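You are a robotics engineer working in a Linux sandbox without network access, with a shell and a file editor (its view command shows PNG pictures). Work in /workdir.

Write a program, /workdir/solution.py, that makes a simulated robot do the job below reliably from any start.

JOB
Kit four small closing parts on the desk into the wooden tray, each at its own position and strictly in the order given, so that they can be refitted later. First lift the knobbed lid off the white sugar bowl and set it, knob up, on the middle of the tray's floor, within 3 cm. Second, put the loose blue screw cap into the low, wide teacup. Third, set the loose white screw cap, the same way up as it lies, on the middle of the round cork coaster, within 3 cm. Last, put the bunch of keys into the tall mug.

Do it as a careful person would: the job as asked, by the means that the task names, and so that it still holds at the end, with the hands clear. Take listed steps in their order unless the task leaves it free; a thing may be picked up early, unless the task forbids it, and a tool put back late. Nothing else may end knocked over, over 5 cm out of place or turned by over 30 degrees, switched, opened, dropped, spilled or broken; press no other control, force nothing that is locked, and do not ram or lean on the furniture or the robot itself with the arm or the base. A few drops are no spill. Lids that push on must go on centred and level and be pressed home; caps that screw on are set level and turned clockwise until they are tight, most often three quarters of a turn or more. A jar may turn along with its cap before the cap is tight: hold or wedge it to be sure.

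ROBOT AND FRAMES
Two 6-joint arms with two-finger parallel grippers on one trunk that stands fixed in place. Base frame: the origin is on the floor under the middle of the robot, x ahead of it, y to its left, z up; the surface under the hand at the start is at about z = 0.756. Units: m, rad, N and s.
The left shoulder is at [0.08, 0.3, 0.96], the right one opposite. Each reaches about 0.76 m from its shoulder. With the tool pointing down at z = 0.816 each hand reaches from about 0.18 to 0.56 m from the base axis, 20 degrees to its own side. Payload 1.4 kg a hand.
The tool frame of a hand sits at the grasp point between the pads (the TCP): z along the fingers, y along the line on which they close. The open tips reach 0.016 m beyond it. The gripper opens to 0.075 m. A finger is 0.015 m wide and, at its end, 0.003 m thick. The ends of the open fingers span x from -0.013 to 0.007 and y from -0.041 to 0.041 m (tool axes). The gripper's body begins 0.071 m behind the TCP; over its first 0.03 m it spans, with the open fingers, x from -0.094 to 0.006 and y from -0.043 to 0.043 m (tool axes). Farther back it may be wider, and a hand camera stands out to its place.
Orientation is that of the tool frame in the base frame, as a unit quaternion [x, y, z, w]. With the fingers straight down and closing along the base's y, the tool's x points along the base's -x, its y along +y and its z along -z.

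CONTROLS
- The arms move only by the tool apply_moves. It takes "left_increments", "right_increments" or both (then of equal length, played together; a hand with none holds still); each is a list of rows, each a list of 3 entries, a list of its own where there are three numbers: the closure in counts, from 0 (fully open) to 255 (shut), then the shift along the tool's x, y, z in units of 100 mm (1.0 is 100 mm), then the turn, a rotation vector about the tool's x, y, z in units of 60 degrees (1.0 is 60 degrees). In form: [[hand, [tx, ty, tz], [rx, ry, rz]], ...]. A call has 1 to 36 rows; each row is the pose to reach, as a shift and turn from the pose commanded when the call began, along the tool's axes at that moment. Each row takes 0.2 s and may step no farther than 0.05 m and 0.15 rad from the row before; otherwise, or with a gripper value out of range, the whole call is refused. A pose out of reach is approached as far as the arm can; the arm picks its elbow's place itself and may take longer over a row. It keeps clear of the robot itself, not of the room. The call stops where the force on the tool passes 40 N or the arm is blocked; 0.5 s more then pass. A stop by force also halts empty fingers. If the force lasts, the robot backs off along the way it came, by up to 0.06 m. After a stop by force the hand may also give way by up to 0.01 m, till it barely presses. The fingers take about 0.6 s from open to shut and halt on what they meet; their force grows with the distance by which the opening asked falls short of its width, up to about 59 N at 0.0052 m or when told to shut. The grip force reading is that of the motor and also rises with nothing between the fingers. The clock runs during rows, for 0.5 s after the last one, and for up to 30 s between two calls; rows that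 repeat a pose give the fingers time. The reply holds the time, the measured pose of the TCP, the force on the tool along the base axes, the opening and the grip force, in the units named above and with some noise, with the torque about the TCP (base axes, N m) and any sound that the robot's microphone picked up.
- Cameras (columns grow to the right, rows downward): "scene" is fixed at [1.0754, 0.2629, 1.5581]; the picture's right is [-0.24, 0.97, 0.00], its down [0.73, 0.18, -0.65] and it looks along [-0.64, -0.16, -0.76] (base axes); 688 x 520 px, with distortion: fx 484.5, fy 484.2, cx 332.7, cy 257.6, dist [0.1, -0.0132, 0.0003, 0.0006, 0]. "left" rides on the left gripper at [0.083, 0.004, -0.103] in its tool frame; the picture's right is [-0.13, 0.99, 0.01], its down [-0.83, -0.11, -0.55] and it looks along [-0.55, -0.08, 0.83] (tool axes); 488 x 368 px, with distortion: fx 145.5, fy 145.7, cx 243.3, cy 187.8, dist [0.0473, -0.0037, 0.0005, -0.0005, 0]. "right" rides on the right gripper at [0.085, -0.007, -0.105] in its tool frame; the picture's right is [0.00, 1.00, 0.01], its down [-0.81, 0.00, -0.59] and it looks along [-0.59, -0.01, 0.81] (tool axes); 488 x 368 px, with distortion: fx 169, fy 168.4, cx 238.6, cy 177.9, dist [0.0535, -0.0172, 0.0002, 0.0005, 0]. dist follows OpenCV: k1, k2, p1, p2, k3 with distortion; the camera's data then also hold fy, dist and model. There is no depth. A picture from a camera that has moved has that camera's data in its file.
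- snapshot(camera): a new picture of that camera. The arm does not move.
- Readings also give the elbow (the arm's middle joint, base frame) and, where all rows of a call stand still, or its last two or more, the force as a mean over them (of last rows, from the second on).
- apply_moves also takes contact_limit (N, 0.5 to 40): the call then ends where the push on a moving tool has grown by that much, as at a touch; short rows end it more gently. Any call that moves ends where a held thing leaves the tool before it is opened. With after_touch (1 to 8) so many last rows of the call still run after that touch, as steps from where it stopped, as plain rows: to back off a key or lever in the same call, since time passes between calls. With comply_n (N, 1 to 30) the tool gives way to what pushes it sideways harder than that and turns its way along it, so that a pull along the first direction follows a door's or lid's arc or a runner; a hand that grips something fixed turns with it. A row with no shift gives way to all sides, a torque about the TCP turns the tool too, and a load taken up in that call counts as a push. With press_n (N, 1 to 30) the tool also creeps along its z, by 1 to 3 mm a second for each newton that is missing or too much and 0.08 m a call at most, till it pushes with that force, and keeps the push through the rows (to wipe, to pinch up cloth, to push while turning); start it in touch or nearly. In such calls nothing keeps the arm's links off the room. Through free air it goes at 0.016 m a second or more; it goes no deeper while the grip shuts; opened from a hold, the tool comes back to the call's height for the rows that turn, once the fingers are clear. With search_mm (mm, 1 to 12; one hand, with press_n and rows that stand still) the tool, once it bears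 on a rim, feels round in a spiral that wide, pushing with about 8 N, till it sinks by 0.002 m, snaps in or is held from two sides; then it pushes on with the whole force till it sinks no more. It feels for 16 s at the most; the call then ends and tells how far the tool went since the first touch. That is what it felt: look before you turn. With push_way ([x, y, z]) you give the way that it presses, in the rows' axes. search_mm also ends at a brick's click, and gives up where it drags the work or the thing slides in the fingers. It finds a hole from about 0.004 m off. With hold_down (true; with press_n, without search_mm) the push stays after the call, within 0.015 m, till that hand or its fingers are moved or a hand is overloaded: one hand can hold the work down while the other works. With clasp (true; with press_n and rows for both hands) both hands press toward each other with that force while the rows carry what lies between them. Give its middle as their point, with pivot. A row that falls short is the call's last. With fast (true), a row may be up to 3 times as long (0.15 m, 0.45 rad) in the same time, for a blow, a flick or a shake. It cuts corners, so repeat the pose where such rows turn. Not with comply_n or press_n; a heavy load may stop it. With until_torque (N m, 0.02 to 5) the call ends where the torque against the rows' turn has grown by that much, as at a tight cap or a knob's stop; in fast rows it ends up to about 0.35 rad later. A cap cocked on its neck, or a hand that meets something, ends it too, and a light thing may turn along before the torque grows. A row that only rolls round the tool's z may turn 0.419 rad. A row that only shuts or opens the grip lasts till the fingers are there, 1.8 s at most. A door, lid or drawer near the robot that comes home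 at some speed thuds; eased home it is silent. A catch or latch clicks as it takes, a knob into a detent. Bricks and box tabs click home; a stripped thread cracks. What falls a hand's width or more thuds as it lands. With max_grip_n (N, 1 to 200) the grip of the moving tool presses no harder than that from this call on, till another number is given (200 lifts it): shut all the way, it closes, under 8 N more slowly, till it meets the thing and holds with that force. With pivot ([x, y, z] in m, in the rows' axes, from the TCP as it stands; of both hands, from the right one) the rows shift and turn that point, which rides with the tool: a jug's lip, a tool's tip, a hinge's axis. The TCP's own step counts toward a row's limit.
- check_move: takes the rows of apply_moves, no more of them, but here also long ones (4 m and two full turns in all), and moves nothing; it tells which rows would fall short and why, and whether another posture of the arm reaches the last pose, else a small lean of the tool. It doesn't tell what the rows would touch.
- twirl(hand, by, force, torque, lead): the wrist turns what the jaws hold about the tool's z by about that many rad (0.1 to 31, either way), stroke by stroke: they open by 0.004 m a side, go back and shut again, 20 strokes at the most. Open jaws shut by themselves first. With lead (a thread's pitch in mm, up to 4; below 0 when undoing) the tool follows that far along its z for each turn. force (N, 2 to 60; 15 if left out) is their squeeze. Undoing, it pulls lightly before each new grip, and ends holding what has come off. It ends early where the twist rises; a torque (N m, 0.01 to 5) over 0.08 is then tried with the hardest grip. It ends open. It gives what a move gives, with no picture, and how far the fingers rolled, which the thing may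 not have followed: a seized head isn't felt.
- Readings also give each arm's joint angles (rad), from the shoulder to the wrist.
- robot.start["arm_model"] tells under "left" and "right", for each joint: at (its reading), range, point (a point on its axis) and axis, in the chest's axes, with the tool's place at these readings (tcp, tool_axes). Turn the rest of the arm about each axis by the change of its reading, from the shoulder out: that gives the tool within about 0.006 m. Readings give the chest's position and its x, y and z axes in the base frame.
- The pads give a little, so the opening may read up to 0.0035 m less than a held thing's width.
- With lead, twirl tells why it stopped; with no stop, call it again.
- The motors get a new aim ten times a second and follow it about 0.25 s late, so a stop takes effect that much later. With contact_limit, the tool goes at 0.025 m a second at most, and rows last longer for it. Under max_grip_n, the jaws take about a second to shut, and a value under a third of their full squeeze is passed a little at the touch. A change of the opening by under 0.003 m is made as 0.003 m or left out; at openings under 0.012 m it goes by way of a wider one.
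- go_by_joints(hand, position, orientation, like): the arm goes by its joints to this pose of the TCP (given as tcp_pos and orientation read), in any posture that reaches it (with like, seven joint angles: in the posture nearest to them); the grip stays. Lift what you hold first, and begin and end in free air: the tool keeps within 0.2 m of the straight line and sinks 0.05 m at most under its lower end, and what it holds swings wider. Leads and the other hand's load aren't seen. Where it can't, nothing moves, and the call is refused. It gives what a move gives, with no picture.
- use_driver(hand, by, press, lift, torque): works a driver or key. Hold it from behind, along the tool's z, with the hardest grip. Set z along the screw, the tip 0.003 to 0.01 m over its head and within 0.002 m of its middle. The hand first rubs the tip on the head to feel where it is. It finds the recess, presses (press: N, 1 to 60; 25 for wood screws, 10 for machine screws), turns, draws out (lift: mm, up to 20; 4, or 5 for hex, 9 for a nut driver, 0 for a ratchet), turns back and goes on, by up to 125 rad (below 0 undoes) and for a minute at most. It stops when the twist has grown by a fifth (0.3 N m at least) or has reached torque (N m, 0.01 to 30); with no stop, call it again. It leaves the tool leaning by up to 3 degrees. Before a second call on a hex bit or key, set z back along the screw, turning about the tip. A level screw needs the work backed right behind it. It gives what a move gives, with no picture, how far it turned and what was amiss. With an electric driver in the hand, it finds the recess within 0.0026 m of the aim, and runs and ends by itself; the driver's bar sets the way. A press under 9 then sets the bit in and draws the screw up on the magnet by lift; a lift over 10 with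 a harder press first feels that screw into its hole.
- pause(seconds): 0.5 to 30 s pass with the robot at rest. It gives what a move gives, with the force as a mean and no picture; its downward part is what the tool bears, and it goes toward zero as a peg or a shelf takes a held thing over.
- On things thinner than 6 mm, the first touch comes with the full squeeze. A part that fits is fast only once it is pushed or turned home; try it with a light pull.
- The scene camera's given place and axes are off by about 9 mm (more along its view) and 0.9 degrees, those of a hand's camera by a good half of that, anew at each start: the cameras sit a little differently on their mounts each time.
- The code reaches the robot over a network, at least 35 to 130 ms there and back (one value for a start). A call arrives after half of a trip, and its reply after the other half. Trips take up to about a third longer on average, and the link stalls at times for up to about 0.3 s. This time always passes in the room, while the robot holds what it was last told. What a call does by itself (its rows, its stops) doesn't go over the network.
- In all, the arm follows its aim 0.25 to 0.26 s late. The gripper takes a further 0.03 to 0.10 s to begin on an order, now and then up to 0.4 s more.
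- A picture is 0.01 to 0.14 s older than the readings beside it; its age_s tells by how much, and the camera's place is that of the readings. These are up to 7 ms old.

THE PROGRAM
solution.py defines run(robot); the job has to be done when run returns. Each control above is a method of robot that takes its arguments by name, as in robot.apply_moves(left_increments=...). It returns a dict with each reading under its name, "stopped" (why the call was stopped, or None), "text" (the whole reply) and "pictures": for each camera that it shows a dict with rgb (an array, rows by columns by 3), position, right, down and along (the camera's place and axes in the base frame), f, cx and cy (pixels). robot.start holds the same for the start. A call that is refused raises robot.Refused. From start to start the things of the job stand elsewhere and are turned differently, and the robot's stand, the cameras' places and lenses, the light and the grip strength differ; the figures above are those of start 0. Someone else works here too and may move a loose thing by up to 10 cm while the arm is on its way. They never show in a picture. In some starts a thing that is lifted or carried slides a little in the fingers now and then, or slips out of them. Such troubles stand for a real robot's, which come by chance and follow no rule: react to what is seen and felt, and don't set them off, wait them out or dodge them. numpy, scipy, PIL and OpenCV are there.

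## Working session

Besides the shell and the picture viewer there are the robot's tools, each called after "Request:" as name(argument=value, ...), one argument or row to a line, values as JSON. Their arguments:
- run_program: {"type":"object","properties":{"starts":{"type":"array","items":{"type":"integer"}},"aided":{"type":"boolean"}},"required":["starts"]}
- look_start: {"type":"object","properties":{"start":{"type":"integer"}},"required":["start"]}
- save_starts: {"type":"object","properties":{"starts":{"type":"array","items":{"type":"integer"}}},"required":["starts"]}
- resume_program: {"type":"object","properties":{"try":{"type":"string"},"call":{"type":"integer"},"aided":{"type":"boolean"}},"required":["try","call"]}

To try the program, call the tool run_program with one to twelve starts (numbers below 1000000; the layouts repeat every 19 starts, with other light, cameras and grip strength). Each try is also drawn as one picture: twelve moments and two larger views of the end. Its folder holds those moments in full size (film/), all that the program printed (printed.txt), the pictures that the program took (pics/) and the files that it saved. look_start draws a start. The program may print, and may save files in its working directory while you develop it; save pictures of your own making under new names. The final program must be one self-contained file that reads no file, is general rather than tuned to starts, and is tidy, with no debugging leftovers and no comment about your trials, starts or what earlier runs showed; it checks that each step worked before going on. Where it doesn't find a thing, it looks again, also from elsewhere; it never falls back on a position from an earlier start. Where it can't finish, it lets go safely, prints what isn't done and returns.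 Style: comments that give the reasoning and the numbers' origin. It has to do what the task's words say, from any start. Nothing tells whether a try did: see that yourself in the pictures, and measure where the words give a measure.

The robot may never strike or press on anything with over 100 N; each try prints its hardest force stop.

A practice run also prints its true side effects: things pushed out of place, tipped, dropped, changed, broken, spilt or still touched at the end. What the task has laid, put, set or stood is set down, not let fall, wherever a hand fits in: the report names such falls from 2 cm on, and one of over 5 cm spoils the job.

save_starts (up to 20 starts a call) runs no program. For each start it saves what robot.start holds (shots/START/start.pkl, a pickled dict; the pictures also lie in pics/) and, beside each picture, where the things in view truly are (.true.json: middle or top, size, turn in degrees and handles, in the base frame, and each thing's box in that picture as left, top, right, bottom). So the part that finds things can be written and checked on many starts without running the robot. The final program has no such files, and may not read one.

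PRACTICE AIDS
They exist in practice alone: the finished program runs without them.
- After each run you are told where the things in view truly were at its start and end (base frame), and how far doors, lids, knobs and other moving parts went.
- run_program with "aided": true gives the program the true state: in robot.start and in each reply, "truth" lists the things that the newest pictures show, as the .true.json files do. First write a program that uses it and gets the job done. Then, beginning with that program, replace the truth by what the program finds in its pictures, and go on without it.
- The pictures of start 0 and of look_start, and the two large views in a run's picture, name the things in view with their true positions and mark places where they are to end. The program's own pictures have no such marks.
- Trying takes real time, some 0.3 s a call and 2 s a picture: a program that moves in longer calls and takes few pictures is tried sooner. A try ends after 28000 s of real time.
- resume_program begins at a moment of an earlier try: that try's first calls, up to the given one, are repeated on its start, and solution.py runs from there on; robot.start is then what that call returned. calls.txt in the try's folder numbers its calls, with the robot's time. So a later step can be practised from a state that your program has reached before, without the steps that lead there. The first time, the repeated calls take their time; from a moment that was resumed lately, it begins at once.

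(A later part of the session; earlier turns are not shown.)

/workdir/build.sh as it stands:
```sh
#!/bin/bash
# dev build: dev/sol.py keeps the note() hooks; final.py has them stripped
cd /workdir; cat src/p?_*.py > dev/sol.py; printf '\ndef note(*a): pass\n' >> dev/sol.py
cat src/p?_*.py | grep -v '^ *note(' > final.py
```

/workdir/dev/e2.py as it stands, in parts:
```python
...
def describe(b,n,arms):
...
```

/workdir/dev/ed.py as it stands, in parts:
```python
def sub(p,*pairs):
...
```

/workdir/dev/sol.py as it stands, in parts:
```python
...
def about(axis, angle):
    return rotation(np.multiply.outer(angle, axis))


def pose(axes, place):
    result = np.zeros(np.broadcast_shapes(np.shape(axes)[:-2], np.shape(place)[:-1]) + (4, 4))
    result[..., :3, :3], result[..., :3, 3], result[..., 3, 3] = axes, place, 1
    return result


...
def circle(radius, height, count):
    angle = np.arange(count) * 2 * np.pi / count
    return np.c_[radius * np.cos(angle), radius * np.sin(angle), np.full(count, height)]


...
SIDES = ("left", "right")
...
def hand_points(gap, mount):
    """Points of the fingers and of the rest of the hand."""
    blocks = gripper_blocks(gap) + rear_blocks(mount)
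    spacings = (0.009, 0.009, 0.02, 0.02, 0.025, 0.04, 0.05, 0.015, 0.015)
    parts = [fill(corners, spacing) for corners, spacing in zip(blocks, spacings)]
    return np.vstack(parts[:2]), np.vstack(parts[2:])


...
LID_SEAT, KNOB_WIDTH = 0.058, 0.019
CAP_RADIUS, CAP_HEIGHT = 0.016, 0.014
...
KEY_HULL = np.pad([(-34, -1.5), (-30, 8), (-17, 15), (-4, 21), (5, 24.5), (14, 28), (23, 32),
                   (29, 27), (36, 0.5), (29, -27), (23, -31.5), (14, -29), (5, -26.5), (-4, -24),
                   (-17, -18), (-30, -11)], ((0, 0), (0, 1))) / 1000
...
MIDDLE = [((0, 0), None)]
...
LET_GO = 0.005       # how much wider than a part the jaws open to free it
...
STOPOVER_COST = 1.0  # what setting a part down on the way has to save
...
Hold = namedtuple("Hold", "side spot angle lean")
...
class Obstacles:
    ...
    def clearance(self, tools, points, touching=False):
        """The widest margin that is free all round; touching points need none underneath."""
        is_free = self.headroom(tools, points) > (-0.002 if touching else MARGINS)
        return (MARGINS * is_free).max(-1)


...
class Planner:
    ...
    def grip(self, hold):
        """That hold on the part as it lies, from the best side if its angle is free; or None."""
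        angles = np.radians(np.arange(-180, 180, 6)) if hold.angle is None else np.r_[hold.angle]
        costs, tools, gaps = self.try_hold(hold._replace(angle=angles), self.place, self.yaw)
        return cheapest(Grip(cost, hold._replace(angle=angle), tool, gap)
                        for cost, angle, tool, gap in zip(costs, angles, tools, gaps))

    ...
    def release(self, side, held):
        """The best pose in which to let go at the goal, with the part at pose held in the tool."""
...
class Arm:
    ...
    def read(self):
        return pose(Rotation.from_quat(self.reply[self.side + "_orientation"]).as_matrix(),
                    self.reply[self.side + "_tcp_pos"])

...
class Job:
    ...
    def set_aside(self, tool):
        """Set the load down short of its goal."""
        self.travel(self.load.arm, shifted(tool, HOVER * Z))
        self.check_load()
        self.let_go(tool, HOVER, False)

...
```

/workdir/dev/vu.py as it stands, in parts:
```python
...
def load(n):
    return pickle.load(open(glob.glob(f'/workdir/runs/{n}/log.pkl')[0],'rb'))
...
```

```bash
cd /workdir && cat src/p5*
```

```text
# ------------------------------------------------------------------------------------ planning

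# goal:    where it belongs, and slack: how far from the goal's middle it may be set.
# hull:    its lowest outer points.
# pinches: spots (x, y) by which it can be held, each with the pads' direction if that isn't free.
# width:   how wide it is there, and spare: how much wider the jaws may be on the way down.
# band:    the heights from the fingertips up to the top of what they pinch.
# force:   the squeeze; thin caps give under a hard one.
Part = namedtuple("Part", "goal slack hull pinches width spare band force")
CAP_HULL = np.vstack([circle(CAP_RADIUS, 0, 12), circle(CAP_RADIUS, CAP_HEIGHT, 12)])
LID_HULL = np.vstack([circle(0.039, 0.006, 24), circle(0.031, 0, 24)])
MIDDLE = [((0, 0), None)]
# Only the two upper blades have parallel edges that stand clear of the desk; on the stepped heads
# the fingers would climb. Either blade can be taken from both ends.
BLADES = [(spot, angle + end) for end in (0, np.pi)
          for spot, angle in (((0.025, 0.0005), 0), ((0.019, 0.0245), np.radians(35)))]
PARTS = {
    "lid": Part("tray", 0.02, LID_HULL, MIDDLE, KNOB_WIDTH, 0.018, (0.022, 0.037), 40),
    "blue cap": Part("teacup", 0.016, CAP_HULL, MIDDLE, 0.032, 0.018, (0.002, CAP_HEIGHT), 22),
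    "white cap": Part("coaster", 0.018, CAP_HULL, MIDDLE, 0.032, 0.018, (0.002, CAP_HEIGHT), 22),
    "keys": Part("mug", 0.009, KEY_HULL, BLADES, 0.008, 0.011, (-0.001, 0.003), 30),
}
HOVER = 0.045        # how high over its grip or release the hand stops to look
LOOK_GAP = 0.05      # wide enough for the camera to see a whole part between the fingers
LET_GO = 0.005       # how much wider than a part the jaws open to free it
LEAST_REACH = 0.003  # room to the arm's limits that a pose needs, for the last corrections
FAIR_COST = 3.0      # under this, carrying a part straight to its goal is good enough
STOPOVER_COST = 1.0  # what setting a part down on the way has to save
MARGINS = np.array([0.002, 0.004, 0.006, 0.010, 0.016])

# A way to hold a part with level jaws: the tool leans toward the angle, in the part's frame.
Hold = namedtuple("Hold", "side spot angle lean")
Grip = namedtuple("Grip", "cost hold tool gap")
Release = namedtuple("Release", "cost tool hover")
Transfer = namedtuple("Transfer", "cost grip stopover")


class Obstacles:
    """The relief with all that else may be in a hand's way, padded by each of the margins."""

    def __init__(self, belief, without=()):
        relief = Relief(belief, without)
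        self.grid, places = relief.grid, relief.grid.places
        height = relief.height

        def raise_to(where, level):
            height[where] = np.maximum(height[where], level)

        # The crossbar that carries the arms.
        raise_to((places[..., 0] < 0.17) & (abs(places[..., 1]) < 0.44), 0.87)
        # Glasses and the like aren't looked for: assume them behind the tray and well beside it.
        along, across = np.moveaxis(tray_coordinates(belief, places), -1, 0)
        behind = across * tray_coordinates(belief, (0, 0))[1] < 0
        beside = (abs(along) > TRAY_HALF[0] + 0.2) & (abs(across) < TRAY_HALF[1])
        raise_to((behind & (beyond_tray(belief, places) > 0.02)) | beside, relief.desk + 0.12)
        # Nor are the cups' handles: they reach 0.037 beyond the rim and end 0.008 below it.
        for cup in belief.found & set(CUPS):
            radius, rim = SHAPES[cup].rim
            out = norm(places - belief[cup][:2], axis=-1) - radius
            top = apply(thing_pose(belief, cup), (rim - 0.008) * Z)[2]
            raise_to((out > 0) & (out < 0.037), top)
        self.padded = np.dstack([cv2.dilate(height, disc(round(margin / self.grid.cell)))
                                 for margin in MARGINS])

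    def headroom(self, tools, points):
        """How far points that ride on each tool can sink, with each margin free beside them."""
        placed = apply(tools.astype(np.float32), points.astype(np.float32))
        cells = np.clip(self.grid.cells(placed) + 0.5, 0, len(self.padded) - 1).astype(int)
        return (placed[..., 2:] - self.padded[cells[..., 1], cells[..., 0]]).min(-2)

    def clearance(self, tools, points, touching=False):
        """The widest margin that is free all round; touching points need none underneath."""
        is_free = self.headroom(tools, points) > (-0.002 if touching else MARGINS)
        return (MARGINS * is_free).max(-1)


def shortage(room, least, scale):
    """A cost of 1 at the least room that will do; it fades with more and is endless with less."""
    return np.where(room >= least, np.exp((least - np.maximum(room, least)) / scale), np.inf)


def spread_of(a, b):
    """How far poses lie apart, with a radian counted as 0.1 m."""
    return norm(difference(a, b) * np.repeat([0.1, 1], 3), axis=-1)


class Planner:
    """Chooses how to grip a part and how to let go of it. Costs of about 1 mark real risks."""

    def __init__(self, belief, name, arms):
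        self.belief, self.name, self.part, self.arms = belief, name, PARTS[name], arms
        self.obstacles = Obstacles(belief, without=[name])
        self.thing = thing_pose(belief, name)
        self.place, self.yaw, self.size = self.thing[:3, 3], *belief[name][3:]

    def reach_cost(self, side, tools, hover):
        """Grows near the arm's limits, at the pose and above it, and a little with the way there,
        so that a hand that already hovers over a good pose keeps to it."""
        above = shifted(tools, np.multiply.outer(hover, Z))
        rooms = [solve_arm(side, self.belief.read_tool(side, poses))[1] for poses in (tools, above)]
        away = spread_of(above, self.belief.true_tool(side, self.arms[side].read))
        return shortage(np.minimum(*rooms), LEAST_REACH, 0.008) + 0.3 * np.minimum(away / 0.03, 1)

    def tightness(self, side, tools, gap):
        """Grows as the hand nears other things; the fingers' place is known best."""
        fingers, rest = hand_points(gap, self.arms[side].mount)
        return (shortage(self.obstacles.clearance(tools, fingers, touching=True), 0.002, 0.002)
                + shortage(self.obstacles.clearance(tools, rest), 0.004, 0.004))

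    def try_hold(self, hold, places, yaws):
        """Costs, tool poses and openings to take or leave the part at these places and yaws."""
        part, side, depth = self.part, hold.side, np.ptp(self.part.band)
        pad = fill(FINGER, 0.002) * [1, 0, 1] @ leaning(0, hold.lean).T
        lowest = pad[:, 2].min()
        pinch = [pad[pad[:, 2] < lowest + depth, 0].mean(), 0, lowest]
        headings = np.atleast_1d(yaws if hold.angle is None else yaws + hold.angle)
        spots = places + self.size * about(Z, yaws) @ [*hold.spot, part.band[0]]
        tools = pose(leaning(headings, hold.lean), spots - about(Z, headings) @ pinch)
        # A leaning finger stands on its corner: the lower the part, the less of it the pad meets.
        costs = (self.reach_cost(side, tools, HOVER) + hold.lean ** 2 * 0.008 / depth
                 + 0.1 * (1 - np.cos(headings - heading_to(side, places))))
        gaps = np.full(len(tools), self.size * part.width + part.spare)
        if (near := np.isfinite(costs)).any():
            # Beside another thing the jaws may have to come down less widely open.
            least = self.size * part.width + 0.010
            wide = self.tightness(side, tools[near], gaps[0])
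            narrow = self.tightness(side, tools[near], least) + 0.3
            costs[near] += np.minimum(wide, narrow)
            costs[near] += self.tightness(side, shifted(tools[near], HOVER * Z), LOOK_GAP)
            gaps[near] = np.where(narrow < wide, least, gaps[near])
        return costs, tools, gaps

    def grip(self, hold):
        """That hold on the part as it lies, from the best side if its angle is free; or None."""
        angles = np.radians(np.arange(-180, 180, 6)) if hold.angle is None else np.r_[hold.angle]
        costs, tools, gaps = self.try_hold(hold._replace(angle=angles), self.place, self.yaw)
        return cheapest(Grip(cost, hold._replace(angle=angle), tool, gap)
                        for cost, angle, tool, gap in zip(costs, angles, tools, gaps))

    def release_poses(self, side, held):
        """Tool poses that bring the part over its goal, and how far each turns and rolls aside."""
        part, goal, is_keys = self.part, goal_of(self.belief, self.name), self.name == "keys"
        if part.goal in CUPS:
            turns, leans = np.arange(-60, 61, 15), np.arange(0, 86, 4)
        else:
            turns = np.arange(-60, 61, 5)
            leans = np.degrees(level_lean(held)) + [-12, -8, -5, -2.5, 0, 2.5, 5, 8, 12]
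        rolls = np.arange(-30, 31, 15) if is_keys else 0
        turn, lean, roll = np.radians(combinations(turns, leans, rolls))
        axes = leaning(heading_to(side, goal) + turn, lean, roll)
        middle = apply(held, part.hull).mean(0)
        tools = pose(axes, goal + (0.07 if is_keys else 0.02) * Z - axes @ middle)
        possible = solve_arm(side, tools)[1] > -0.03   # the slack may still bring these in reach
        if is_keys:
            # Lying flat they span the mug, so they go in steeply and with their narrow end first.
            possible &= axes[:, 2] @ unit(held[:3, 0]) > 0.65
        return tools[possible], np.hypot(turn, roll)[possible]

    def landing_cost(self, heights, tilt):
        """The cost of letting go with the hull's points that high over the goal, and tilted so."""
        if self.name == "keys":   # upright on the mug's floor, their middle is 0.035 high
            flatness = np.maximum(np.radians(65) - tilt, 0)
            return (heights.mean(1) - 0.06) / 0.03 + (flatness / 0.35) ** 2
        fall = heights.mean(1) - self.part.hull[:, 2].mean()
        if self.part.goal in CUPS:
            return (fall / 0.02) ** 2 + (tilt / 1.5) ** 2
        return np.where(fall < 0.015, (fall / 0.006) ** 2, np.inf) + (tilt / 0.2) ** 2

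    def release(self, side, held):
        """The best pose in which to let go at the goal, with the part at pose held in the tool."""
        part, obstacles = self.part, self.obstacles
        goal, in_cup = goal_of(self.belief, self.name), part.goal in CUPS
        tools, aside = self.release_poses(side, held)
        if len(tools) == 0:
            return None
        # Each pose is tried on the goal's middle and on three rings within the slack.
        offsets = np.vstack([np.zeros(3), circle(0.4, 0, 6), circle(0.7, 0, 8), circle(1, 0, 8)])
        which, where = combinations(range(len(tools)), range(len(offsets)))
        offsets = offsets[where] @ about(Z, heading_to(side, goal)).T
        tools = shifted(tools[which], part.slack * offsets)
        # Lower each until the part, the opened fingers or the rest of the hand would touch.
        hull = apply(held, part.hull)
        fingers, rest = hand_points(part.width + LET_GO, self.arms[side].mount)
        margin = 2 if self.name == "keys" else 0   # the keys' seat in the fingers is less certain
        sink = np.minimum(obstacles.headroom(tools, np.vstack([hull, fingers]))[:, margin],
                          obstacles.headroom(tools, rest)[:, 2] - MARGINS[2] - 1e-4)
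        tools = shifted(tools, -sink[:, None] * Z)
        heights = apply(tools, hull)[..., 2] - goal[2]
        tilt = np.arccos(np.clip(tools[:, 2, :3] @ unit(held[:3, 2]), -1, 1))
        hover = np.full(len(tools), HOVER)
        if in_cup:
            hover = np.maximum(SHAPES[part.goal].rim[1] + 0.012 - heights.min(1), 0.02)
        cost = (self.landing_cost(heights, tilt) + self.reach_cost(side, tools, hover)
                + shortage(obstacles.clearance(tools, rest), 0.004, 0.004)
                + 0.1 * aside[which] ** 2 + (0.3 if in_cup else 0.8) * (offsets ** 2).sum(1))
        best = cost.argmin()
        return cheapest([Release(cost[best], tools[best], hover[best])])

    def free_places(self):
        """The part's own place, and the bare ones in the tray and in the row of parts before it."""
        along, across = combinations(np.linspace(-0.15, 0.15, 7), (0.03, 0.09, 0.23))
        places = tray_places(self.belief, along, across)
        places[:, 2] += floor_rise(self.belief, places)
        footprint = np.vstack([circle(radius, 0, 16) for radius in (0.012, 0.036)])
        bare = self.obstacles.headroom(pose(np.eye(3), places), footprint)[:, -1] > -0.002
        return np.vstack([self.place, places[bare]])

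    def transfer(self):
        """The grip that, with all that follows, costs least; None if there is none.

        With it comes a stopover if no one grip does well at both ends: the tool pose at which to
        set the part down, turned or nearer, for a better grip or for the other hand.
        """
        holds = [Hold(side, spot, angle, lean) for side in SIDES
                 for spot, angle in self.part.pinches for lean in np.radians(np.arange(0, 61, 5))]

        @functools.cache
        def release_cost(hold):
            tool = self.try_hold(hold, self.place, self.yaw)[1][0]
            release = self.release(hold.side, inv(tool) @ self.thing)
            return release.cost if release else np.inf

        grips = {hold: grip for hold in holds if (grip := self.grip(hold))}
        direct = cheapest(Transfer(grip.cost + release_cost(hold), grip, None)
                          for hold, grip in grips.items())
        if not grips or direct and direct.cost < FAIR_COST:
            return direct
        places, yaws = self.free_places(), np.radians(np.arange(0, 360, 15))
        stands = np.repeat(places, len(yaws), 0), np.tile(yaws, len(places))
        tried = {hold: self.try_hold(hold, *stands) for hold in holds}
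        onward = np.min([tried[hold][0] + release_cost(hold) for hold in holds], 0)
        if self.part.pinches is MIDDLE:   # a round part can be taken anew from any side
            onward = np.repeat(onward.reshape(len(places), -1).min(1), len(yaws))
        options = [direct]
        for hold, grip in grips.items():
            costs = grip.cost + tried[hold][0] + onward + STOPOVER_COST
            options.append(Transfer(costs.min(), grip, tried[hold][1][costs.argmin()]))
        return cheapest(options)


def level_lean(held):
    """The lean at which a part that sits at this pose in the tool is level."""
    return np.arctan2(-held[0, 2], -held[2, 2])


def cheapest(options):
    return min((option for option in options if option and np.isfinite(option.cost)),
               key=lambda option: option.cost, default=None)


def goal_of(belief, name):
    """The middle of the surface on which a part is to end."""
    goal = PARTS[name].goal
    height = CUP_FLOOR if goal in CUPS else COASTER_HEIGHT if goal == "coaster" else TRAY_FLOOR
    return apply(thing_pose(belief, goal), height * Z)
```

```bash
cd /workdir && cat dev/k9.py; echo ------; cat dev/x1.py; echo -----; cat dev/e2.py; echo ----; cat dev/hooks.py
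```

```text
# keys pushed close to the bowl or the tray: cheapest grip for each pinch
import sys
from e2 import *
cv2.setNumThreads(1)
def world(i):
    b,arms=true_belief(i)
    for n in list(PARTS)[:3]:
        g=goal_of(b,n)
        if PARTS[n].goal in CUPS: b.found.discard(n)
        else: b.place(n,g,g[2]-b['desk'][0])
    return b,arms
def cases(seed,count):
    rng=np.random.default_rng(seed)
    if seed==0: b,arms=world(6);b.place('keys',(.433,-.087),0,np.radians(166));yield 6,b,arms,0,0
    for trial in range(count):
        i=int(rng.integers(19));b,arms=world(i);k0=b['keys'].copy()
        while True:
            a=rng.uniform(0,6.283);p=k0[:2]+rng.uniform(.04,.1)*np.r_[np.cos(a),np.sin(a)];b.place('keys',p,0,k0[3]+rng.uniform(-.3,.3))
            H=apply(thing_pose(b,'keys'),KEY_HULL);dt=beyond_tray(b,H).min();db=norm(H[:,:2]-b['bowl'][:2],axis=1).min()-.045
            if dt>.002 and db>-.005 and beyond_tray(b,p)<.105: break
        if min(dt,db)<.015: yield i,b,arms,dt,db
if __name__=='__main__':
  n=0
  for i,b,arms,dt,db in cases(int(sys.argv[1]),int(sys.argv[2])):
    P=Planner(b,'keys',arms);n+=1
    c=[min((g.cost for s in SIDES for l in np.radians(np.arange(0,61,5)) if (g:=P.grip(Hold(s,sp,an,l)))),default=np.inf) for sp,an in P.part.pinches]
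    if min(c)>2.5: t=P.transfer();print(i,(tray_coordinates(b,b['keys'])*100).round(),'yaw',round(np.degrees(b['keys'][3]-b['tray'][3]))%360,'tray',round(dt*1000),'bowl',round(db*1000),np.round(c,1),t and round(t.cost,1),flush=True)
  print('tight',n)
------
from hooks import *
import hooks
def run(robot):
    install(robot);job=Job(robot);job.park_all();job.search({'keys','mug'});ims=[]
    for spot,width in (((-.026,-.0015),.026),((-.022,-.0015),.026),((-.003,-.0015),.044)):
        PARTS['keys']=PARTS['keys']._replace(width=width,spare=.012)
        def plan(yaw=0):
            P=Planner(job.belief,'keys',job.arms);P.yaw+=yaw
            return cheapest(P.grip(Hold(s,spot,a,l)) for s in SIDES for a in(0,np.pi) for l in np.radians([0,5,10,15]))
        g=plan();arm=job.arms[g.hold.side];job.make_ready(arm);arm.opening=.07;job.travel(arm,shifted(g.tool,HOVER*Z));job.sees(arm,'keys')
        P=Planner(job.belief,'keys',job.arms);g=P.grip(g.hold);k0=job.belief['keys'].copy();ims.append(job.snap(arm).rgb)
        try:
            job.pick_up('keys',g);print(spot,'lean',round(np.degrees(g.hold.lean)),'gap',job.load.gap,arm.gap);ims.append(job.snap(arm).rgb)
            job.set_aside(g.tool)
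        except Setback as e: print(spot,e,arm.gap);job.recover();ims.append(job.snap(arm).rgb)
        arm.set_jaws(.07);job.sees(arm,'keys');print('moved',((job.belief['keys']-k0)*[1000,1000,0,57,0]).round())
        cv2.imwrite('ring.png',np.hstack([i[:240,140:340,::-1] for i in ims]))
-----
import sys,pickle,json,time,sol,types
from sol import *
from e1 import truth
def true_belief(i):
    th=[]
    for c in('scene','left','right'): th+=json.load(open(f'/workdir/shots/{i}/pics/000_{c}.true.json'))['things']
    T=truth(th);b=Belief();z=T['tray'][0][2];b.mean[0]=z
    for n in('tray','teacup','mug','lid','coaster','keys'): t=T[n][0];b.place(n,t,max(t[2]-z,0),t[3])
    b.place('bowl',b['lid'],0)
    c=sorted(T['cap'],key=lambda t:tray_coordinates(b,t)[0]);b.place('white cap',c[0],0);b.place('blue cap',c[-1],0)
    d=pickle.load(open(f'/workdir/shots/{i}/start.pkl','rb'))
    arms={}
    for s in SIDES:
        r=pose(Rotation.from_quat(d[s+'_orientation']).as_matrix(),d[s+'_tcp_pos'])
        arms[s]=types.SimpleNamespace(read=r,mount=inv(r)@View(d['pictures'][s]).given)
    return b,arms
def describe(b,n,arms):
    t=time.time();P=Planner(b,n,arms);goal=goal_of(b,n);c_,g,stop=P.transfer();g=g._replace(cost=c_);pre=''
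    if g is None: return f'{n[0]} NONE'
    ln=lambda T:round(np.degrees(np.arccos(np.clip(-T[2,2],-1,1))))
    held=inv(g.tool)@thing_pose(b,n)
    if stop is not None:
        th=stop@held;pre=f'[{g.hold.side[0].upper()} {g.cost:.1f} ln{ln(g.tool)} to {(tray_coordinates(b,th[:3,3])*100).round()}] '
        b=copy.deepcopy(b);b.place(n,th[:3,3],th[2,3]-b['desk'][0],np.arctan2(th[1,0],th[0,0]));P=Planner(b,n,arms);c_,g,stop=P.transfer();g=g._replace(cost=c_)
        if stop is not None: return pre+f' AGAIN {g.cost:.1f}'
        held=inv(g.tool)@thing_pose(b,n)
    r=P.release(g.hold.side,held);th=r.tool@held;H=apply(th,PARTS[n].hull)
    return f'{n[0]} {pre}{g.hold.side[0].upper()}{round(np.degrees(g.hold.angle)) if n=="keys" else ""} {g.cost-r.cost-.3:.1f}+{r.cost-.3:.1f} ln{ln(g.tool)}/{ln(r.tool)} o{norm(H.mean(0)[:2]-goal[:2])*1000:.0f} f{(H[:,2].min()-goal[2])*1000:.0f} t{np.degrees(np.arccos(min(1,th[2,2]))):.0f} {time.time()-t:.0f}s'
if __name__=='__main__':
  for i in map(int,sys.argv[2:]):
    b,arms=true_belief(i);o=[]
    for n in PARTS:
        if sys.argv[1]=='k':
            if n=='keys':
                for yaw in range(0,360,90): b.mean[b.slots[n][3]]=np.radians(yaw+i*20);o.append(describe(b,n,arms))
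        else: o.append(describe(b,n,arms))
        g=goal_of(b,n)
        if PARTS[n].goal in CUPS: b.found.discard(n)
        else: b.place(n,g,g[2]-b['desk'][0])
    print(i,' | '.join(o),flush=True)
----
"""Development logging for sol.note."""
import sol,pickle,time,copy,numpy as np,cv2,os
from sol import *
def overlay(b,view,scale=2):
    im=cv2.resize(view.rgb,None,fx=scale,fy=scale,interpolation=cv2.INTER_CUBIC);cam=view.camera(b)
    cs,_=cv2.findContours(cv2.resize(view.covered,None,fx=scale,fy=scale),cv2.RETR_LIST,cv2.CHAIN_APPROX_SIMPLE);cv2.drawContours(im,cs,-1,(120,0,120),1)
    for n in b.found:
        F=thing_pose(b,n)
        P=np.vstack([e[0] for e in SHAPES[n].outline(apply(inv(F),cam[:3,3]))]) if SHAPES[n].outline else circle(.05,.006,24) if n=='coaster' else PARTS['keys'].hull
        for p in view.project(cam,apply(F,P)): cv2.circle(im,tuple(((p+.5)*scale-.5).round().astype(int).tolist()),1,(0,255,0),-1)
    return im
def install(robot):
    F=open('log.txt','w');t0=time.time();count=[0];os.makedirs('views',exist_ok=True);truth=[robot.start.get('truth')]
    def P(*a): print(f'{time.time()-t0:4.0f}',*a,file=F,flush=True)
    mm=lambda v:(np.asarray(v)*1000).round(1).tolist()
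    ang=lambda T:f'lean {np.degrees(np.arccos(np.clip(-T[2,2],-1,1))):.0f} head {np.degrees(np.arctan2(-T[0,1],T[1,1])):.0f} at {mm(T[:3,3])}'
    def note(k,*a):
        if k=='move':
            arm=a[0];r=arm.reply;truth[0]=r.get('truth')
            extra={k:v for k,v in r.items() if not k.startswith(('left','right','chest')) and k not in('text','pictures','truth','time_s') and v}
            P('   mv',arm.side[0],a[1],f"t{r['time_s']}",'at',mm(arm.read[:3,3]),'lag',mm(difference(arm.commanded,arm.read)),'gap',arm.gap,'F',r[arm.side+'_contact_force'],extra or '')
        elif k=='fit': pass
        elif k=='stage': P('  stage',mm(a[0]),mm(a[1]))
        elif k=='before':
            job,view,wanted=a;count[0]+=1;v=copy.copy(view);v.gradients=None;v.rgb=cv2.imencode('.png',view.rgb)[1];v.covered=cv2.imencode('.png',view.covered)[1]
            pickle.dump((job.sight,v,wanted,truth[0]),open(f'views/{count[0]:02d}.pkl','wb'))
        elif k=='view':
            job,view,wanted,seen=a;b=job.belief
            P('VIEW',count[0],view.side or 'scene','miss',set(wanted)-seen or '','seen',''.join(sorted(n[:2]+' ' for n in seen)),'desk',mm(b['desk']),{n:mm(b[n][:3]) for n in wanted if n in seen} if len(wanted)<3 else '',('J',np.degrees(b[view.side+' joints']).round(1).tolist(),'play',mm(b[view.side+' play'])) if view.side else '')
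        elif k=='mount': P('MOUNT',a[0].side,mm(difference(a[0].mount,a[0].given_mount)))
        elif k=='grip': g=a[1];P('GRIP',a[0],g and (g.hold.side,round(float(g.cost),2),round(np.degrees(g.hold.angle)),ang(g.tool),mm(g.gap)),'' if a[2] is None else 'STOP '+ang(a[2]))
        elif k=='release': g=a[1];P('RELEASE',a[0],g and (round(float(g.cost),2),ang(g.tool),mm(g.hover)))
        elif k=='down':
            job,arm,name=a;P('DOWN',name,ang(job.true_tool(arm)),'desk',mm(job.belief['desk']))
            if os.path.exists('/workdir/dev/SNAP'):
                v=job.snap(arm);v.mount=arm.mount;cv2.imwrite(f'views/{count[0]:02d}_{time.time()-t0:03.0f}.jpg',v.rgb[...,::-1])
        elif k=='round': 
            if a[0]: P('  round',{n:(round(float(v[0]),2),mm(v[1][:3])) for n,v in a[0].items()})
        else: P(' ',k,*a)
    sol.note=note
def run(robot):
    install(robot);sol.run(robot)
def load_view(run,k):
    import glob
    s,v,w,tr=pickle.load(open(glob.glob(f'/workdir/runs/{run}/views/{k:02d}.pkl')[-1],'rb'))
    v.rgb=cv2.imdecode(v.rgb,-1);v.covered=cv2.imdecode(v.covered,-1);v.gradients=[gradient(v.rgb[...,1]),gradient(v.rgb[...,2])]
    return s,v,w,tr
```

```bash
cd /workdir && cp -r src src_bak4 && cat dev/ed.py && grep -n 'width\|\.origin\|Load\|Hold\|MIDDLE\|\.release(' src/*.py
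```

```text
def sub(p,*pairs):
    import glob
    p=glob.glob(f'/workdir/src/{p}_*.py')[0];s=open(p).read()
    for a,b in pairs:
        if isinstance(a,tuple):
            assert s.count(a[0])==1,(p,a,s.count(a[0]))
            i=s.index(a[0]);j=s.index(a[1],i) if a[1] else len(s);s=s[:i]+b+s[j:]
        else:
            assert s.count(a)==1,(p,a,s.count(a))
            s=s.replace(a,b)
    open(p,'w').write(s)
src/p2_shapes.py:52:    (length, width), (inner_length, inner_width) = TRAY_HALF, TRAY_HALF - TRAY_WALL
src/p2_shapes.py:65:        edges += side(s * width, TRAY_SIDE, length, s) + end(s * length, s)
src/p2_shapes.py:66:        if s * eye[1] < inner_width - 0.03:   # this wall's inner face shows
src/p2_shapes.py:67:            edges += side(s * inner_width, TRAY_SIDE, inner_length, -s)
src/p2_shapes.py:68:            edges += side(s * inner_width, TRAY_FLOOR, inner_length, s)
src/p2_shapes.py:71:            edges.append(straight_edge([s * inner_length, -inner_width, TRAY_FLOOR],
src/p2_shapes.py:72:                                       [s * inner_length, inner_width, TRAY_FLOOR], s * X, eye, 20))
src/p2_shapes.py:187:    def __init__(self, middle, half_width, cell):
src/p2_shapes.py:188:        count = round(half_width / cell)
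src/p5_planning.py:6:# width:   how wide it is there, and spare: how much wider the jaws may be on the way down.
src/p5_planning.py:9:Part = namedtuple("Part", "goal slack hull pinches width spare band force")
src/p5_planning.py:12:MIDDLE = [((0, 0), None)]
src/p5_planning.py:18:    "lid": Part("tray", 0.02, LID_HULL, MIDDLE, KNOB_WIDTH, 0.018, (0.022, 0.037), 40),
src/p5_planning.py:19:    "blue cap": Part("teacup", 0.016, CAP_HULL, MIDDLE, 0.032, 0.018, (0.002, CAP_HEIGHT), 22),
src/p5_planning.py:20:    "white cap": Part("coaster", 0.018, CAP_HULL, MIDDLE, 0.032, 0.018, (0.002, CAP_HEIGHT), 22),
src/p5_planning.py:32:Hold = namedtuple("Hold", "side spot angle lean")
src/p5_planning.py:122:        gaps = np.full(len(tools), self.size * part.width + part.spare)
src/p5_planning.py:125:            least = self.size * part.width + 0.010
src/p5_planning.py:183:        fingers, rest = hand_points(part.width + LET_GO, self.arms[side].mount)
src/p5_planning.py:214:        holds = [Hold(side, spot, angle, lean) for side in SIDES
src/p5_planning.py:220:            release = self.release(hold.side, inv(tool) @ self.thing)
src/p5_planning.py:232:        if self.part.pinches is MIDDLE:   # a round part can be taken anew from any side
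src/p7_job.py:9:Load = namedtuple("Load", "name arm held gap origin")
src/p7_job.py:178:                if stopover is not None or now.release(arm.side, inv(grip.tool) @ now.thing):
src/p7_job.py:189:        if not 0.5 * part.width < arm.gap < part.width + 0.005:
src/p7_job.py:193:        self.load = Load(name, arm, held, arm.gap, grip.tool)
src/p7_job.py:208:            release = Planner(self.belief, name, self.arms).release(arm.side, held)
src/p7_job.py:211:                self.set_aside(self.load.origin)
src/p7_job.py:319:            self.attempt(self.set_aside, self.load.origin)
```

```bash
cd /workdir && cat src/p2*
```

```text
# ---------------------------------------------------------------------------------- the things
#
# Sizes are measured on the things; the filter scales each thing by the few percent that it
# differs. A thing's frame lies in the middle of its foot. An outline is a list of point sets on
# the edges that show from a given eye, each with the directions to its darker side: faces that
# look up are brighter than upright ones, and china is brighter than wood.

TRAY_HALF = np.array([0.23, 0.155])
TRAY_WALL, TRAY_FLOOR, TRAY_SIDE, TRAY_END = 0.0104, 0.0088, 0.0445, 0.062
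TRAY_END_SLOPE = (0.0786, 0.1444)   # between these offsets an end wall drops to the sides' height
LID_SEAT, KNOB_WIDTH = 0.058, 0.019
CAP_RADIUS, CAP_HEIGHT = 0.016, 0.014
COASTER_RADIUS, COASTER_HEIGHT = 0.05, 0.006
CUPS, CUP_FLOOR = ("teacup", "mug"), 0.007


def edge(points, tangent, dark, eye, rounding=0.0):
    across = unit(np.cross(tangent, points - eye))
    across *= np.sign((across * dark).sum(-1, keepdims=True))
    return points + rounding * across * [1, 1, 0.5], across   # china rims are rounded, but flatly


def straight_edge(a, b, dark, eye, count):
    a, b = np.asarray(a, float), np.asarray(b, float)
    return edge(a + np.outer((np.arange(count) + 0.5) / count, b - a), b - a, dark, eye)


def round_edge(radius, height, eye, count, rounding=0.0, dark_outside=True):
    outward = circle(1, 0, count)
    return edge(circle(radius, height, count), np.cross(Z, outward),
                outward if dark_outside else -outward, eye, rounding)


def flanks(radius, height, flare, eye):
    """Where the eye's rays graze a turned surface; flare is its radius' growth with height."""
    cosine = (radius + flare * (eye[2] - height)) / max(norm(eye[:2]), 1e-6)
    grazed = abs(cosine) < 1
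    angle = np.arctan2(eye[1], eye[0]) + np.outer([1, -1], np.arccos(cosine[grazed])).ravel()
    radius, height, flare = (np.tile(v[grazed], 2) for v in (radius, height, flare))
    outward = np.c_[np.cos(angle), np.sin(angle)]
    return np.c_[outward * radius[:, None], height], unit(np.c_[outward, -flare])


def belly(radius, height, half_axes, angles, eye):
    """Flanks of a profile that is an arc of an ellipse, widest at that radius and height."""
    a, b = half_axes
    return flanks(radius - a + a * np.cos(angles), height + b * np.sin(angles),
                  -a / b * np.tan(angles), eye)


def tray_outline(eye):
    (length, width), (inner_length, inner_width) = TRAY_HALF, TRAY_HALF - TRAY_WALL
    near, far = TRAY_END_SLOPE
    crest = [(-far, TRAY_SIDE), (-near, TRAY_END), (near, TRAY_END), (far, TRAY_SIDE)]

    def side(y, z, reach, dark):
        return [straight_edge([-reach, y, z], [reach, y, z], dark * Y, eye, 36)]

    def end(x, dark):
        return [straight_edge([x, *a], [x, *b], dark * X, eye, count)
                for a, b, count in zip(crest, crest[1:], (6, 14, 6))]

    edges = []
    for s in (-1, 1):
        edges += side(s * width, TRAY_SIDE, length, s) + end(s * length, s)
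        if s * eye[1] < inner_width - 0.03:   # this wall's inner face shows
            edges += side(s * inner_width, TRAY_SIDE, inner_length, -s)
            edges += side(s * inner_width, TRAY_FLOOR, inner_length, s)
        if s * eye[0] < inner_length - 0.03:
            edges += end(s * inner_length, -s)
            edges.append(straight_edge([s * inner_length, -inner_width, TRAY_FLOOR],
                                       [s * inner_length, inner_width, TRAY_FLOOR], s * X, eye, 20))
    return edges


def cup_rim(name, eye):
    return [round_edge(*SHAPES[name].rim, eye, 36, 0.0019),
            round_edge(*SHAPES[name].rim, eye, 24, 0.0019, dark_outside=False)]


def teacup_outline(eye):
    return cup_rim("teacup", eye) + [
        belly(0.0429, 0.0533, (0.0342, 0.051), np.linspace(-0.8, 0, 8), eye)]


def mug_outline(eye):
    return cup_rim("mug", eye) + [
        flanks(np.linspace(0.0383, 0.0396, 12), np.linspace(0.015, 0.088, 12), np.zeros(12), eye)]


def bowl_outline(eye):
    return [belly(0.0442, 0.0356, (0.0264, 0.0314), np.linspace(-0.7, 0.6, 12), eye)]


def lid_outline(eye):
    return [round_edge(*SHAPES["lid"].rim, eye, 40, 0.0005)]


def cap_outline(eye):
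    return [round_edge(CAP_RADIUS, CAP_HEIGHT, eye, 28)]


def finger_outline(gap, eye):
    edges = []
    for sign in (-1, 1):
        outer, inner = ((line + gap / 2 * Y) * [1, sign, 1]
                        for line in (FINGER_OUTER_EDGE, FINGER_INNER_EDGE))
        edges += [straight_edge(a, b, -sign * Y, eye, count)
                  for a, b, count in zip(outer, outer[1:], (9, 2, 9))]
        edges += [straight_edge(a, b, sign * Y, eye, 6) for a, b in zip(inner, inner[1:])]
        edges.append(straight_edge(outer[0] - sign * 0.0012 * Y, outer[0] - sign * 0.0003 * Y,
                                   -Z, eye, 4))
    return edges


# rim: radius and height of the circle by which the thing is searched for.
# top: its height (second list) over the distance from its middle (first list), seen from above.
Shape = namedtuple("Shape", "outline rim top")
CAP = Shape(cap_outline, (CAP_RADIUS, CAP_HEIGHT), ([0, 0.0165], [CAP_HEIGHT] * 2))
SHAPES = {
    "tray": Shape(tray_outline, None, None),
    "mug": Shape(mug_outline, (0.0379, 0.0952),
                 ([0.030, 0.034, 0.035, 0.040], [CUP_FLOOR, 0.015, 0.096, 0.096])),
    "teacup": Shape(teacup_outline, (0.042, 0.0622),
                    ([0.019, 0.029, 0.036, 0.0385, 0.039, 0.044],
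                     [CUP_FLOOR, 0.018, 0.034, 0.053, 0.063, 0.063])),
    "bowl": Shape(bowl_outline, None, ([0.039, 0.045], [0.065, 0.045])),
    "lid": Shape(lid_outline, (0.0383, 0.010),
                 ([0.008, 0.009, 0.02, 0.039], [0.037, 0.021, 0.018, 0.010])),
    "blue cap": CAP,
    "white cap": CAP,
    "coaster": Shape(None, None, ([0, COASTER_RADIUS], [COASTER_HEIGHT] * 2)),
    "keys": Shape(None, None, ([0, 0.034], [0.007] * 2)),
}

# The keys lie fanned on their ring: x runs from the ring to the brass blade's tip (mm).
KEY_BLADES = {"steel": [[(5, 15.5), (24, 28)], [(5, -16.5), (24, -27)]],
              "brass": [[(10, 0.3), (31.5, 0.5)]]}
KEY_HEADS = {"blue": [(-19, -13), (-4, -24), (3, -12), (-13, -12), (-16, -5)],
             "steel": [(-12, -11), (7, -11), (7, 4), (-9, -5)],
             "dark": [(-19, 11), (-3, 21), (7, 6), (-9, -5)]}
KEY_RING = ((-21, -1.5), 12.5)
KEY_HULL = np.pad([(-34, -1.5), (-30, 8), (-17, 15), (-4, 21), (5, 24.5), (14, 28), (23, 32),
                   (29, 27), (36, 0.5), (29, -27), (23, -31.5), (14, -29), (5, -26.5), (-4, -24),
                   (-17, -18), (-30, -11)], ((0, 0), (0, 1))) / 1000
# How each material differs from wood, as logarithms of blue over green, of green over red, and
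# of the root of its brightness.
KEY_LOOKS = {"steel": (0.05, 0.4, 0.3), "brass": (-0.35, 0.25, 0.35),
             "blue": (0.35, 0.65, 0.25), "dark": (0.0, 0.4, 0.05)}


def thing_pose(belief, name):
    """A thing's frame, scaled to its size, from its x, y, height over the desk, yaw and size."""
    x, y, rise, yaw, size = belief[name]
    return pose(size * about(Z, yaw), [x, y, belief["desk"][0] + rise])


def tray_coordinates(belief, places):
    """Places (x, y) along and across the tray, from its middle."""
    x, y, _, yaw, size = belief["tray"]
    return (np.asarray(places)[..., :2] - [x, y]) @ about(Z, yaw)[:2, :2] / size


def tray_places(belief, along, toward_robot):
    """Points on the desk, given along the tray and across it toward the robot."""
    across = np.sign(tray_coordinates(belief, (0, 0))[1]) * np.asarray(toward_robot)
    return apply(thing_pose(belief, "tray"), np.c_[along, across, 0 * across])


def beyond_tray(belief, places):
    """How far places lie outside the tray's outline; below 0 inside it."""
    return (abs(tray_coordinates(belief, places)) - TRAY_HALF).max(-1)


def floor_rise(belief, places):
    """The height over the desk of the surface at these places: desk, tray floor or coaster."""
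    rise = TRAY_FLOOR * (beyond_tray(belief, places) < 0)
    if "coaster" in belief.found:
        distance = norm(np.asarray(places)[..., :2] - belief["coaster"][:2], axis=-1)
        rise = rise + COASTER_HEIGHT * (distance < COASTER_RADIUS)
    return rise


class Grid:
    """A square of cells on the desk; columns run along x and rows along y."""

    def __init__(self, middle, half_width, cell):
        count = round(half_width / cell)
        steps = np.arange(-count, count + 1) * cell
        self.cell = cell
        self.places = np.dstack(np.meshgrid(middle[0] + steps, middle[1] + steps))

    def cells(self, places):
        return (places[..., :2] - self.places[0, 0]) / self.cell

    def around(self, middle, radius):
        low, high = (np.maximum(self.cells(middle[:2] + offset), 0).astype(int)
                     for offset in (-radius, radius))
        return np.s_[low[1]:high[1] + 2, low[0]:high[0] + 2]

    def at_height(self, height):
        return np.dstack([self.places, np.broadcast_to(height, self.places.shape[:2])])


class Relief:
    """A height map of the desk and the things found on it, for sight lines and clearance."""

    def __init__(self, belief, without=(), cell=0.002):
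        self.desk = belief["desk"][0]
        self.grid = Grid((0.5, 0), 0.62, cell)   # all that the hands can reach
        self.height = np.full(self.grid.places.shape[:2], self.desk, np.float32)
        self.owner = np.full(self.height.shape, -1, np.float32)
        for number, name in enumerate(SHAPES):
            if name in belief.found and name not in without:
                patch, top = self._top(belief, name)
                top = np.where(top > 0, self.desk + belief[name][2] + belief[name][4] * top, 0)
                self.owner[patch][top > self.height[patch]] = number
                self.height[patch] = np.maximum(self.height[patch], top)

    def _top(self, belief, name):
        if name == "tray":
            patch = self.grid.around(belief[name], 0.3)
            places = abs(tray_coordinates(belief, self.grid.places[patch]))
            along, across = np.moveaxis(places, -1, 0)
            top = np.where(across > TRAY_HALF[1] - TRAY_WALL, TRAY_SIDE, TRAY_FLOOR)
            top = np.where(along > TRAY_HALF[0] - TRAY_WALL,
                           np.interp(across, TRAY_END_SLOPE, [TRAY_END, TRAY_SIDE]), top)
            return patch, top * (along < TRAY_HALF[0]) * (across < TRAY_HALF[1])
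        patch = self.grid.around(belief[name], 0.06)
        radius = norm(self.grid.places[patch] - belief[name][:2], axis=-1) / belief[name][4]
        return patch, np.interp(radius, *SHAPES[name].top, right=0)

    def hides(self, points, eye, name=None):
        """Which points (a 2-D array of them) the eye can't see.

        The map knows no overhangs, so a round thing isn't counted as hiding its own outline.
        """
        height = self.height
        if name not in (None, "tray"):
            height = np.where(self.owner == list(SHAPES).index(name), np.float32(0), height)
        rays = unit(eye - points).astype(np.float32)
        cells, level = self.grid.cells(points).astype(np.float32), points[..., 2] + 0.001
        hidden = np.zeros(points.shape[:2], bool)
        for step in np.arange(0.005, 0.25, 0.005, dtype=np.float32):
            passed = cells + rays[..., :2] * (step / self.grid.cell)
            hidden |= sample(height, passed, cv2.INTER_NEAREST) > level + step * rays[..., 2]
        return hidden
```

```bash
cd /workdir/dev && cat > /tmp/ed1.py <<'EOF'
from ed import sub
sub('p5',
(("# goal:    where it belongs","HOVER = 0.045"),
'''# A spot (x, y) by which a part can be held, the pads' direction if that isn't free, the part's
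# width there, and whether the hold is firm enough to tilt the part.
Pinch = namedtuple("Pinch", "spot angle width firm")
KNOB_PINCHES = [Pinch((0, 0), None, KNOB_WIDTH, True)]
CAP_PINCHES = [Pinch((0, 0), None, 2 * CAP_RADIUS, True)]
# Only the two upper blades have parallel edges that stand clear of the desk; on the stepped heads
# the fingers would climb. Where the blades lie against something, the ring serves to free them.
KEY_PINCHES = [pinch for end in (0, np.pi) for pinch in (
    Pinch((0.025, 0.0005), end, 0.008, True),
    Pinch((0.019, 0.0245), end + np.radians(35), 0.008, True),
    Pinch((-0.022, -0.0015), end, 0.026, False))]

# goal:    where it belongs, and slack: how far from the goal's middle it may be set.
# hull:    its lowest outer points.
# spare:   how much wider than the part the jaws may be on the way down.
# band:    the heights from the fingertips up to the top of what they pinch.
# force:   the squeeze; thin caps give under a hard one.
Part = namedtuple("Part", "goal slack hull pinches spare band force")
CAP_HULL = np.vstack([circle(CAP_RADIUS, 0, 12), circle(CAP_RADIUS, CAP_HEIGHT, 12)])
LID_HULL = np.vstack([circle(0.039, 0.006, 24), circle(0.031, 0, 24)])
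PARTS = {
    "lid": Part("tray", 0.02, LID_HULL, KNOB_PINCHES, 0.018, (0.022, 0.037), 40),
    "blue cap": Part("teacup", 0.016, CAP_HULL, CAP_PINCHES, 0.018, (0.002, CAP_HEIGHT), 22),
    "white cap": Part("coaster", 0.018, CAP_HULL, CAP_PINCHES, 0.018, (0.002, CAP_HEIGHT), 22),
    "keys": Part("mug", 0.009, KEY_HULL, KEY_PINCHES, 0.011, (-0.001, 0.003), 30),
}
'''),
("STOPOVER_COST = 1.0  # what setting a part down on the way has to save\n",
 "STOPOVER_COST = 1.0  # what setting a part down on the way has to save\nLOOSE_COST = 1.0     # and what doing so by a hold that isn't firm has to save besides\n"),
('''Hold = namedtuple("Hold", "side spot angle lean")''','''Hold = namedtuple("Hold", Pinch._fields + ("side", "lean"))'''),
("self.size * part.width + part.spare","self.size * hold.width + part.spare"),
("least = self.size * part.width + 0.010","least = self.size * hold.width + 0.010"),
("    def release(self, side, held):","    def release(self, hold, held):"),
("        part, obstacles = self.part, self.obstacles\n","        part, side, obstacles = self.part, hold.side, self.obstacles\n"),
("        if len(tools) == 0:\n","        if len(tools) == 0 or not hold.firm:\n"),
("hand_points(part.width + LET_GO","hand_points(hold.width + LET_GO"),
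('''        holds = [Hold(side, spot, angle, lean) for side in SIDES
                 for spot, angle in self.part.pinches for lean in np.radians(np.arange(0, 61, 5))]
''','''        holds = [Hold(*pinch, side, lean) for side in SIDES for pinch in self.part.pinches
                 for lean in np.radians(np.arange(0, 61 if pinch.firm else 21, 5))]
'''),
("self.release(hold.side, inv(tool)","self.release(hold, inv(tool)"),
("if self.part.pinches is MIDDLE:   #","if holds[0].angle is None:   #"),
('''        options = [direct]
''','''        lying = pose(self.size * about(Z, stands[1]), stands[0])
        onward[self.obstacles.clearance(lying, self.part.hull, touching=True) < 0.006] = np.inf
        options = [direct]
'''),
("costs = grip.cost + tried[hold][0] + onward + STOPOVER_COST\n","costs = grip.cost + tried[hold][0] + onward + STOPOVER_COST\n            costs += 0 if hold.firm else LOOSE_COST\n"),
)
sub('p7',
('''# held: the part's pose in the tool.    origin: the tool's pose when it took the part.
Load = namedtuple("Load", "name arm held gap origin")''','''# held: the part's pose in the tool.    gap: the opening when the jaws had shut on it.
Load = namedtuple("Load", "name arm held gap grip")'''),
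("now.release(arm.side, inv","now.release(grip.hold, inv"),
("if not 0.5 * part.width < arm.gap < part.width + 0.005:","if not 0.5 * grip.hold.width < arm.gap < grip.hold.width + 0.005:"),
("Load(name, arm, held, arm.gap, grip.tool)","Load(name, arm, held, arm.gap, grip)"),
("        name, arm, held, *_ = self.load\n","        name, arm, held, _, grip = self.load\n"),
(".release(arm.side, held)",".release(grip.hold, held)"),
("self.set_aside(self.load.origin)","self.set_aside(grip.tool)"),
("self.set_aside, self.load.origin)","self.set_aside, self.load.grip.tool)"),
)
EOF
cp /tmp/ed1.py ed1.py && python3 ed1.py && rm ed1.py && cd .. && ./build.sh && cd dev && sed -i 's/P.release(g.hold.side,held)/P.release(g.hold,held)/' e2.py && python3 - <<'EOF'
s=open('k9.py').read()
s=s.replace("Hold(s,sp,an,l)","Hold(*pi,s,l)").replace("for sp,an in P.part.pinches]","for pi in P.part.pinches if pi.firm]")
s=s.replace("t and round(t.cost,1),flush","t and (round(t.cost,1),t.grip.hold.firm,describe(b,'keys',arms)),flush")
open('k9.py','w').write(s)
EOF
(timeout 560 python3 k9.py 0 100 > /tmp/k90.txt & timeout 560 python3 k9.py 1 100 > /tmp/k91.txt; wait); cat /tmp/k90.txt /tmp/k91.txt; nproc
```

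```text
6 [ -2. -22.] yaw 215 tray 0 bowl 0 [inf inf inf inf] (np.float64(4.5), False, 'k [R 4.5 ln10 to [  5. -23.]] R0 0.2+0.5 ln0/68 o4 f36 t68 21s')
17 [ -1. -20.] yaw 52 tray 8 bowl 33 [inf 3.3 inf inf] (np.float64(4.0), False, 'k [L 4.0 ln0 to [  5. -23.]] L0 0.1+0.4 ln0/72 o0 f35 t72 17s')
14 [ -2. -22.] yaw 124 tray 30 bowl 2 [inf inf inf inf] (np.float64(4.7), False, 'k [L 4.7 ln15 to [ 10. -23.]] R0 0.2+0.8 ln10/80 o4 f46 t70 13s')
14 [ -2. -22.] yaw 140 tray 26 bowl 4 [inf 3.9 inf inf] (np.float64(4.6), False, 'k [L 4.6 ln10 to [ 10. -23.]] R0 0.2+0.8 ln10/80 o4 f46 t70 13s')
17 [ -0. -20.] yaw 49 tray 10 bowl 38 [inf 2.6 inf inf] (np.float64(4.0), False, 'k [L 4.0 ln0 to [  5. -23.]] L0 0.1+0.4 ln0/72 o0 f35 t72 17s')
17 [  2. -20.] yaw 45 tray 8 bowl 57 [inf 3.9 inf inf] (np.float64(4.0), False, 'k [L 4.0 ln0 to [  5. -23.]] L0 0.1+0.4 ln0/72 o0 f35 t72 17s')
5 [ -1. -23.] yaw 144 tray 35 bowl 1 [inf inf inf inf] (np.float64(4.1), False, 'k [L 4.1 ln10 to [  5. -23.]] L0 0.1+0.4 ln0/72 o0 f35 t72 16s')
tight 29
14 [ -2. -23.] yaw 125 tray 39 bowl 4 [4.2 inf inf inf] (np.float64(4.6), False, 'k [L 4.6 ln10 to [ 10. -23.]] R0 0.2+0.8 ln10/80 o4 f46 t70 13s')
3 [ -2. -24.] yaw 106 tray 55 bowl -4 [inf inf inf inf] (np.float64(4.5), False, 'k [R 4.5 ln15 to [  5. -23.]] R0 0.2+0.5 ln5/76 o0 f36 t71 20s')
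3 [ -2. -25.] yaw 135 tray 60 bowl 4 [inf inf inf inf] (np.float64(4.3), False, 'k [R 4.3 ln10 to [  5. -23.]] R0 0.2+0.5 ln5/76 o0 f36 t71 20s')
tight 36
2
```

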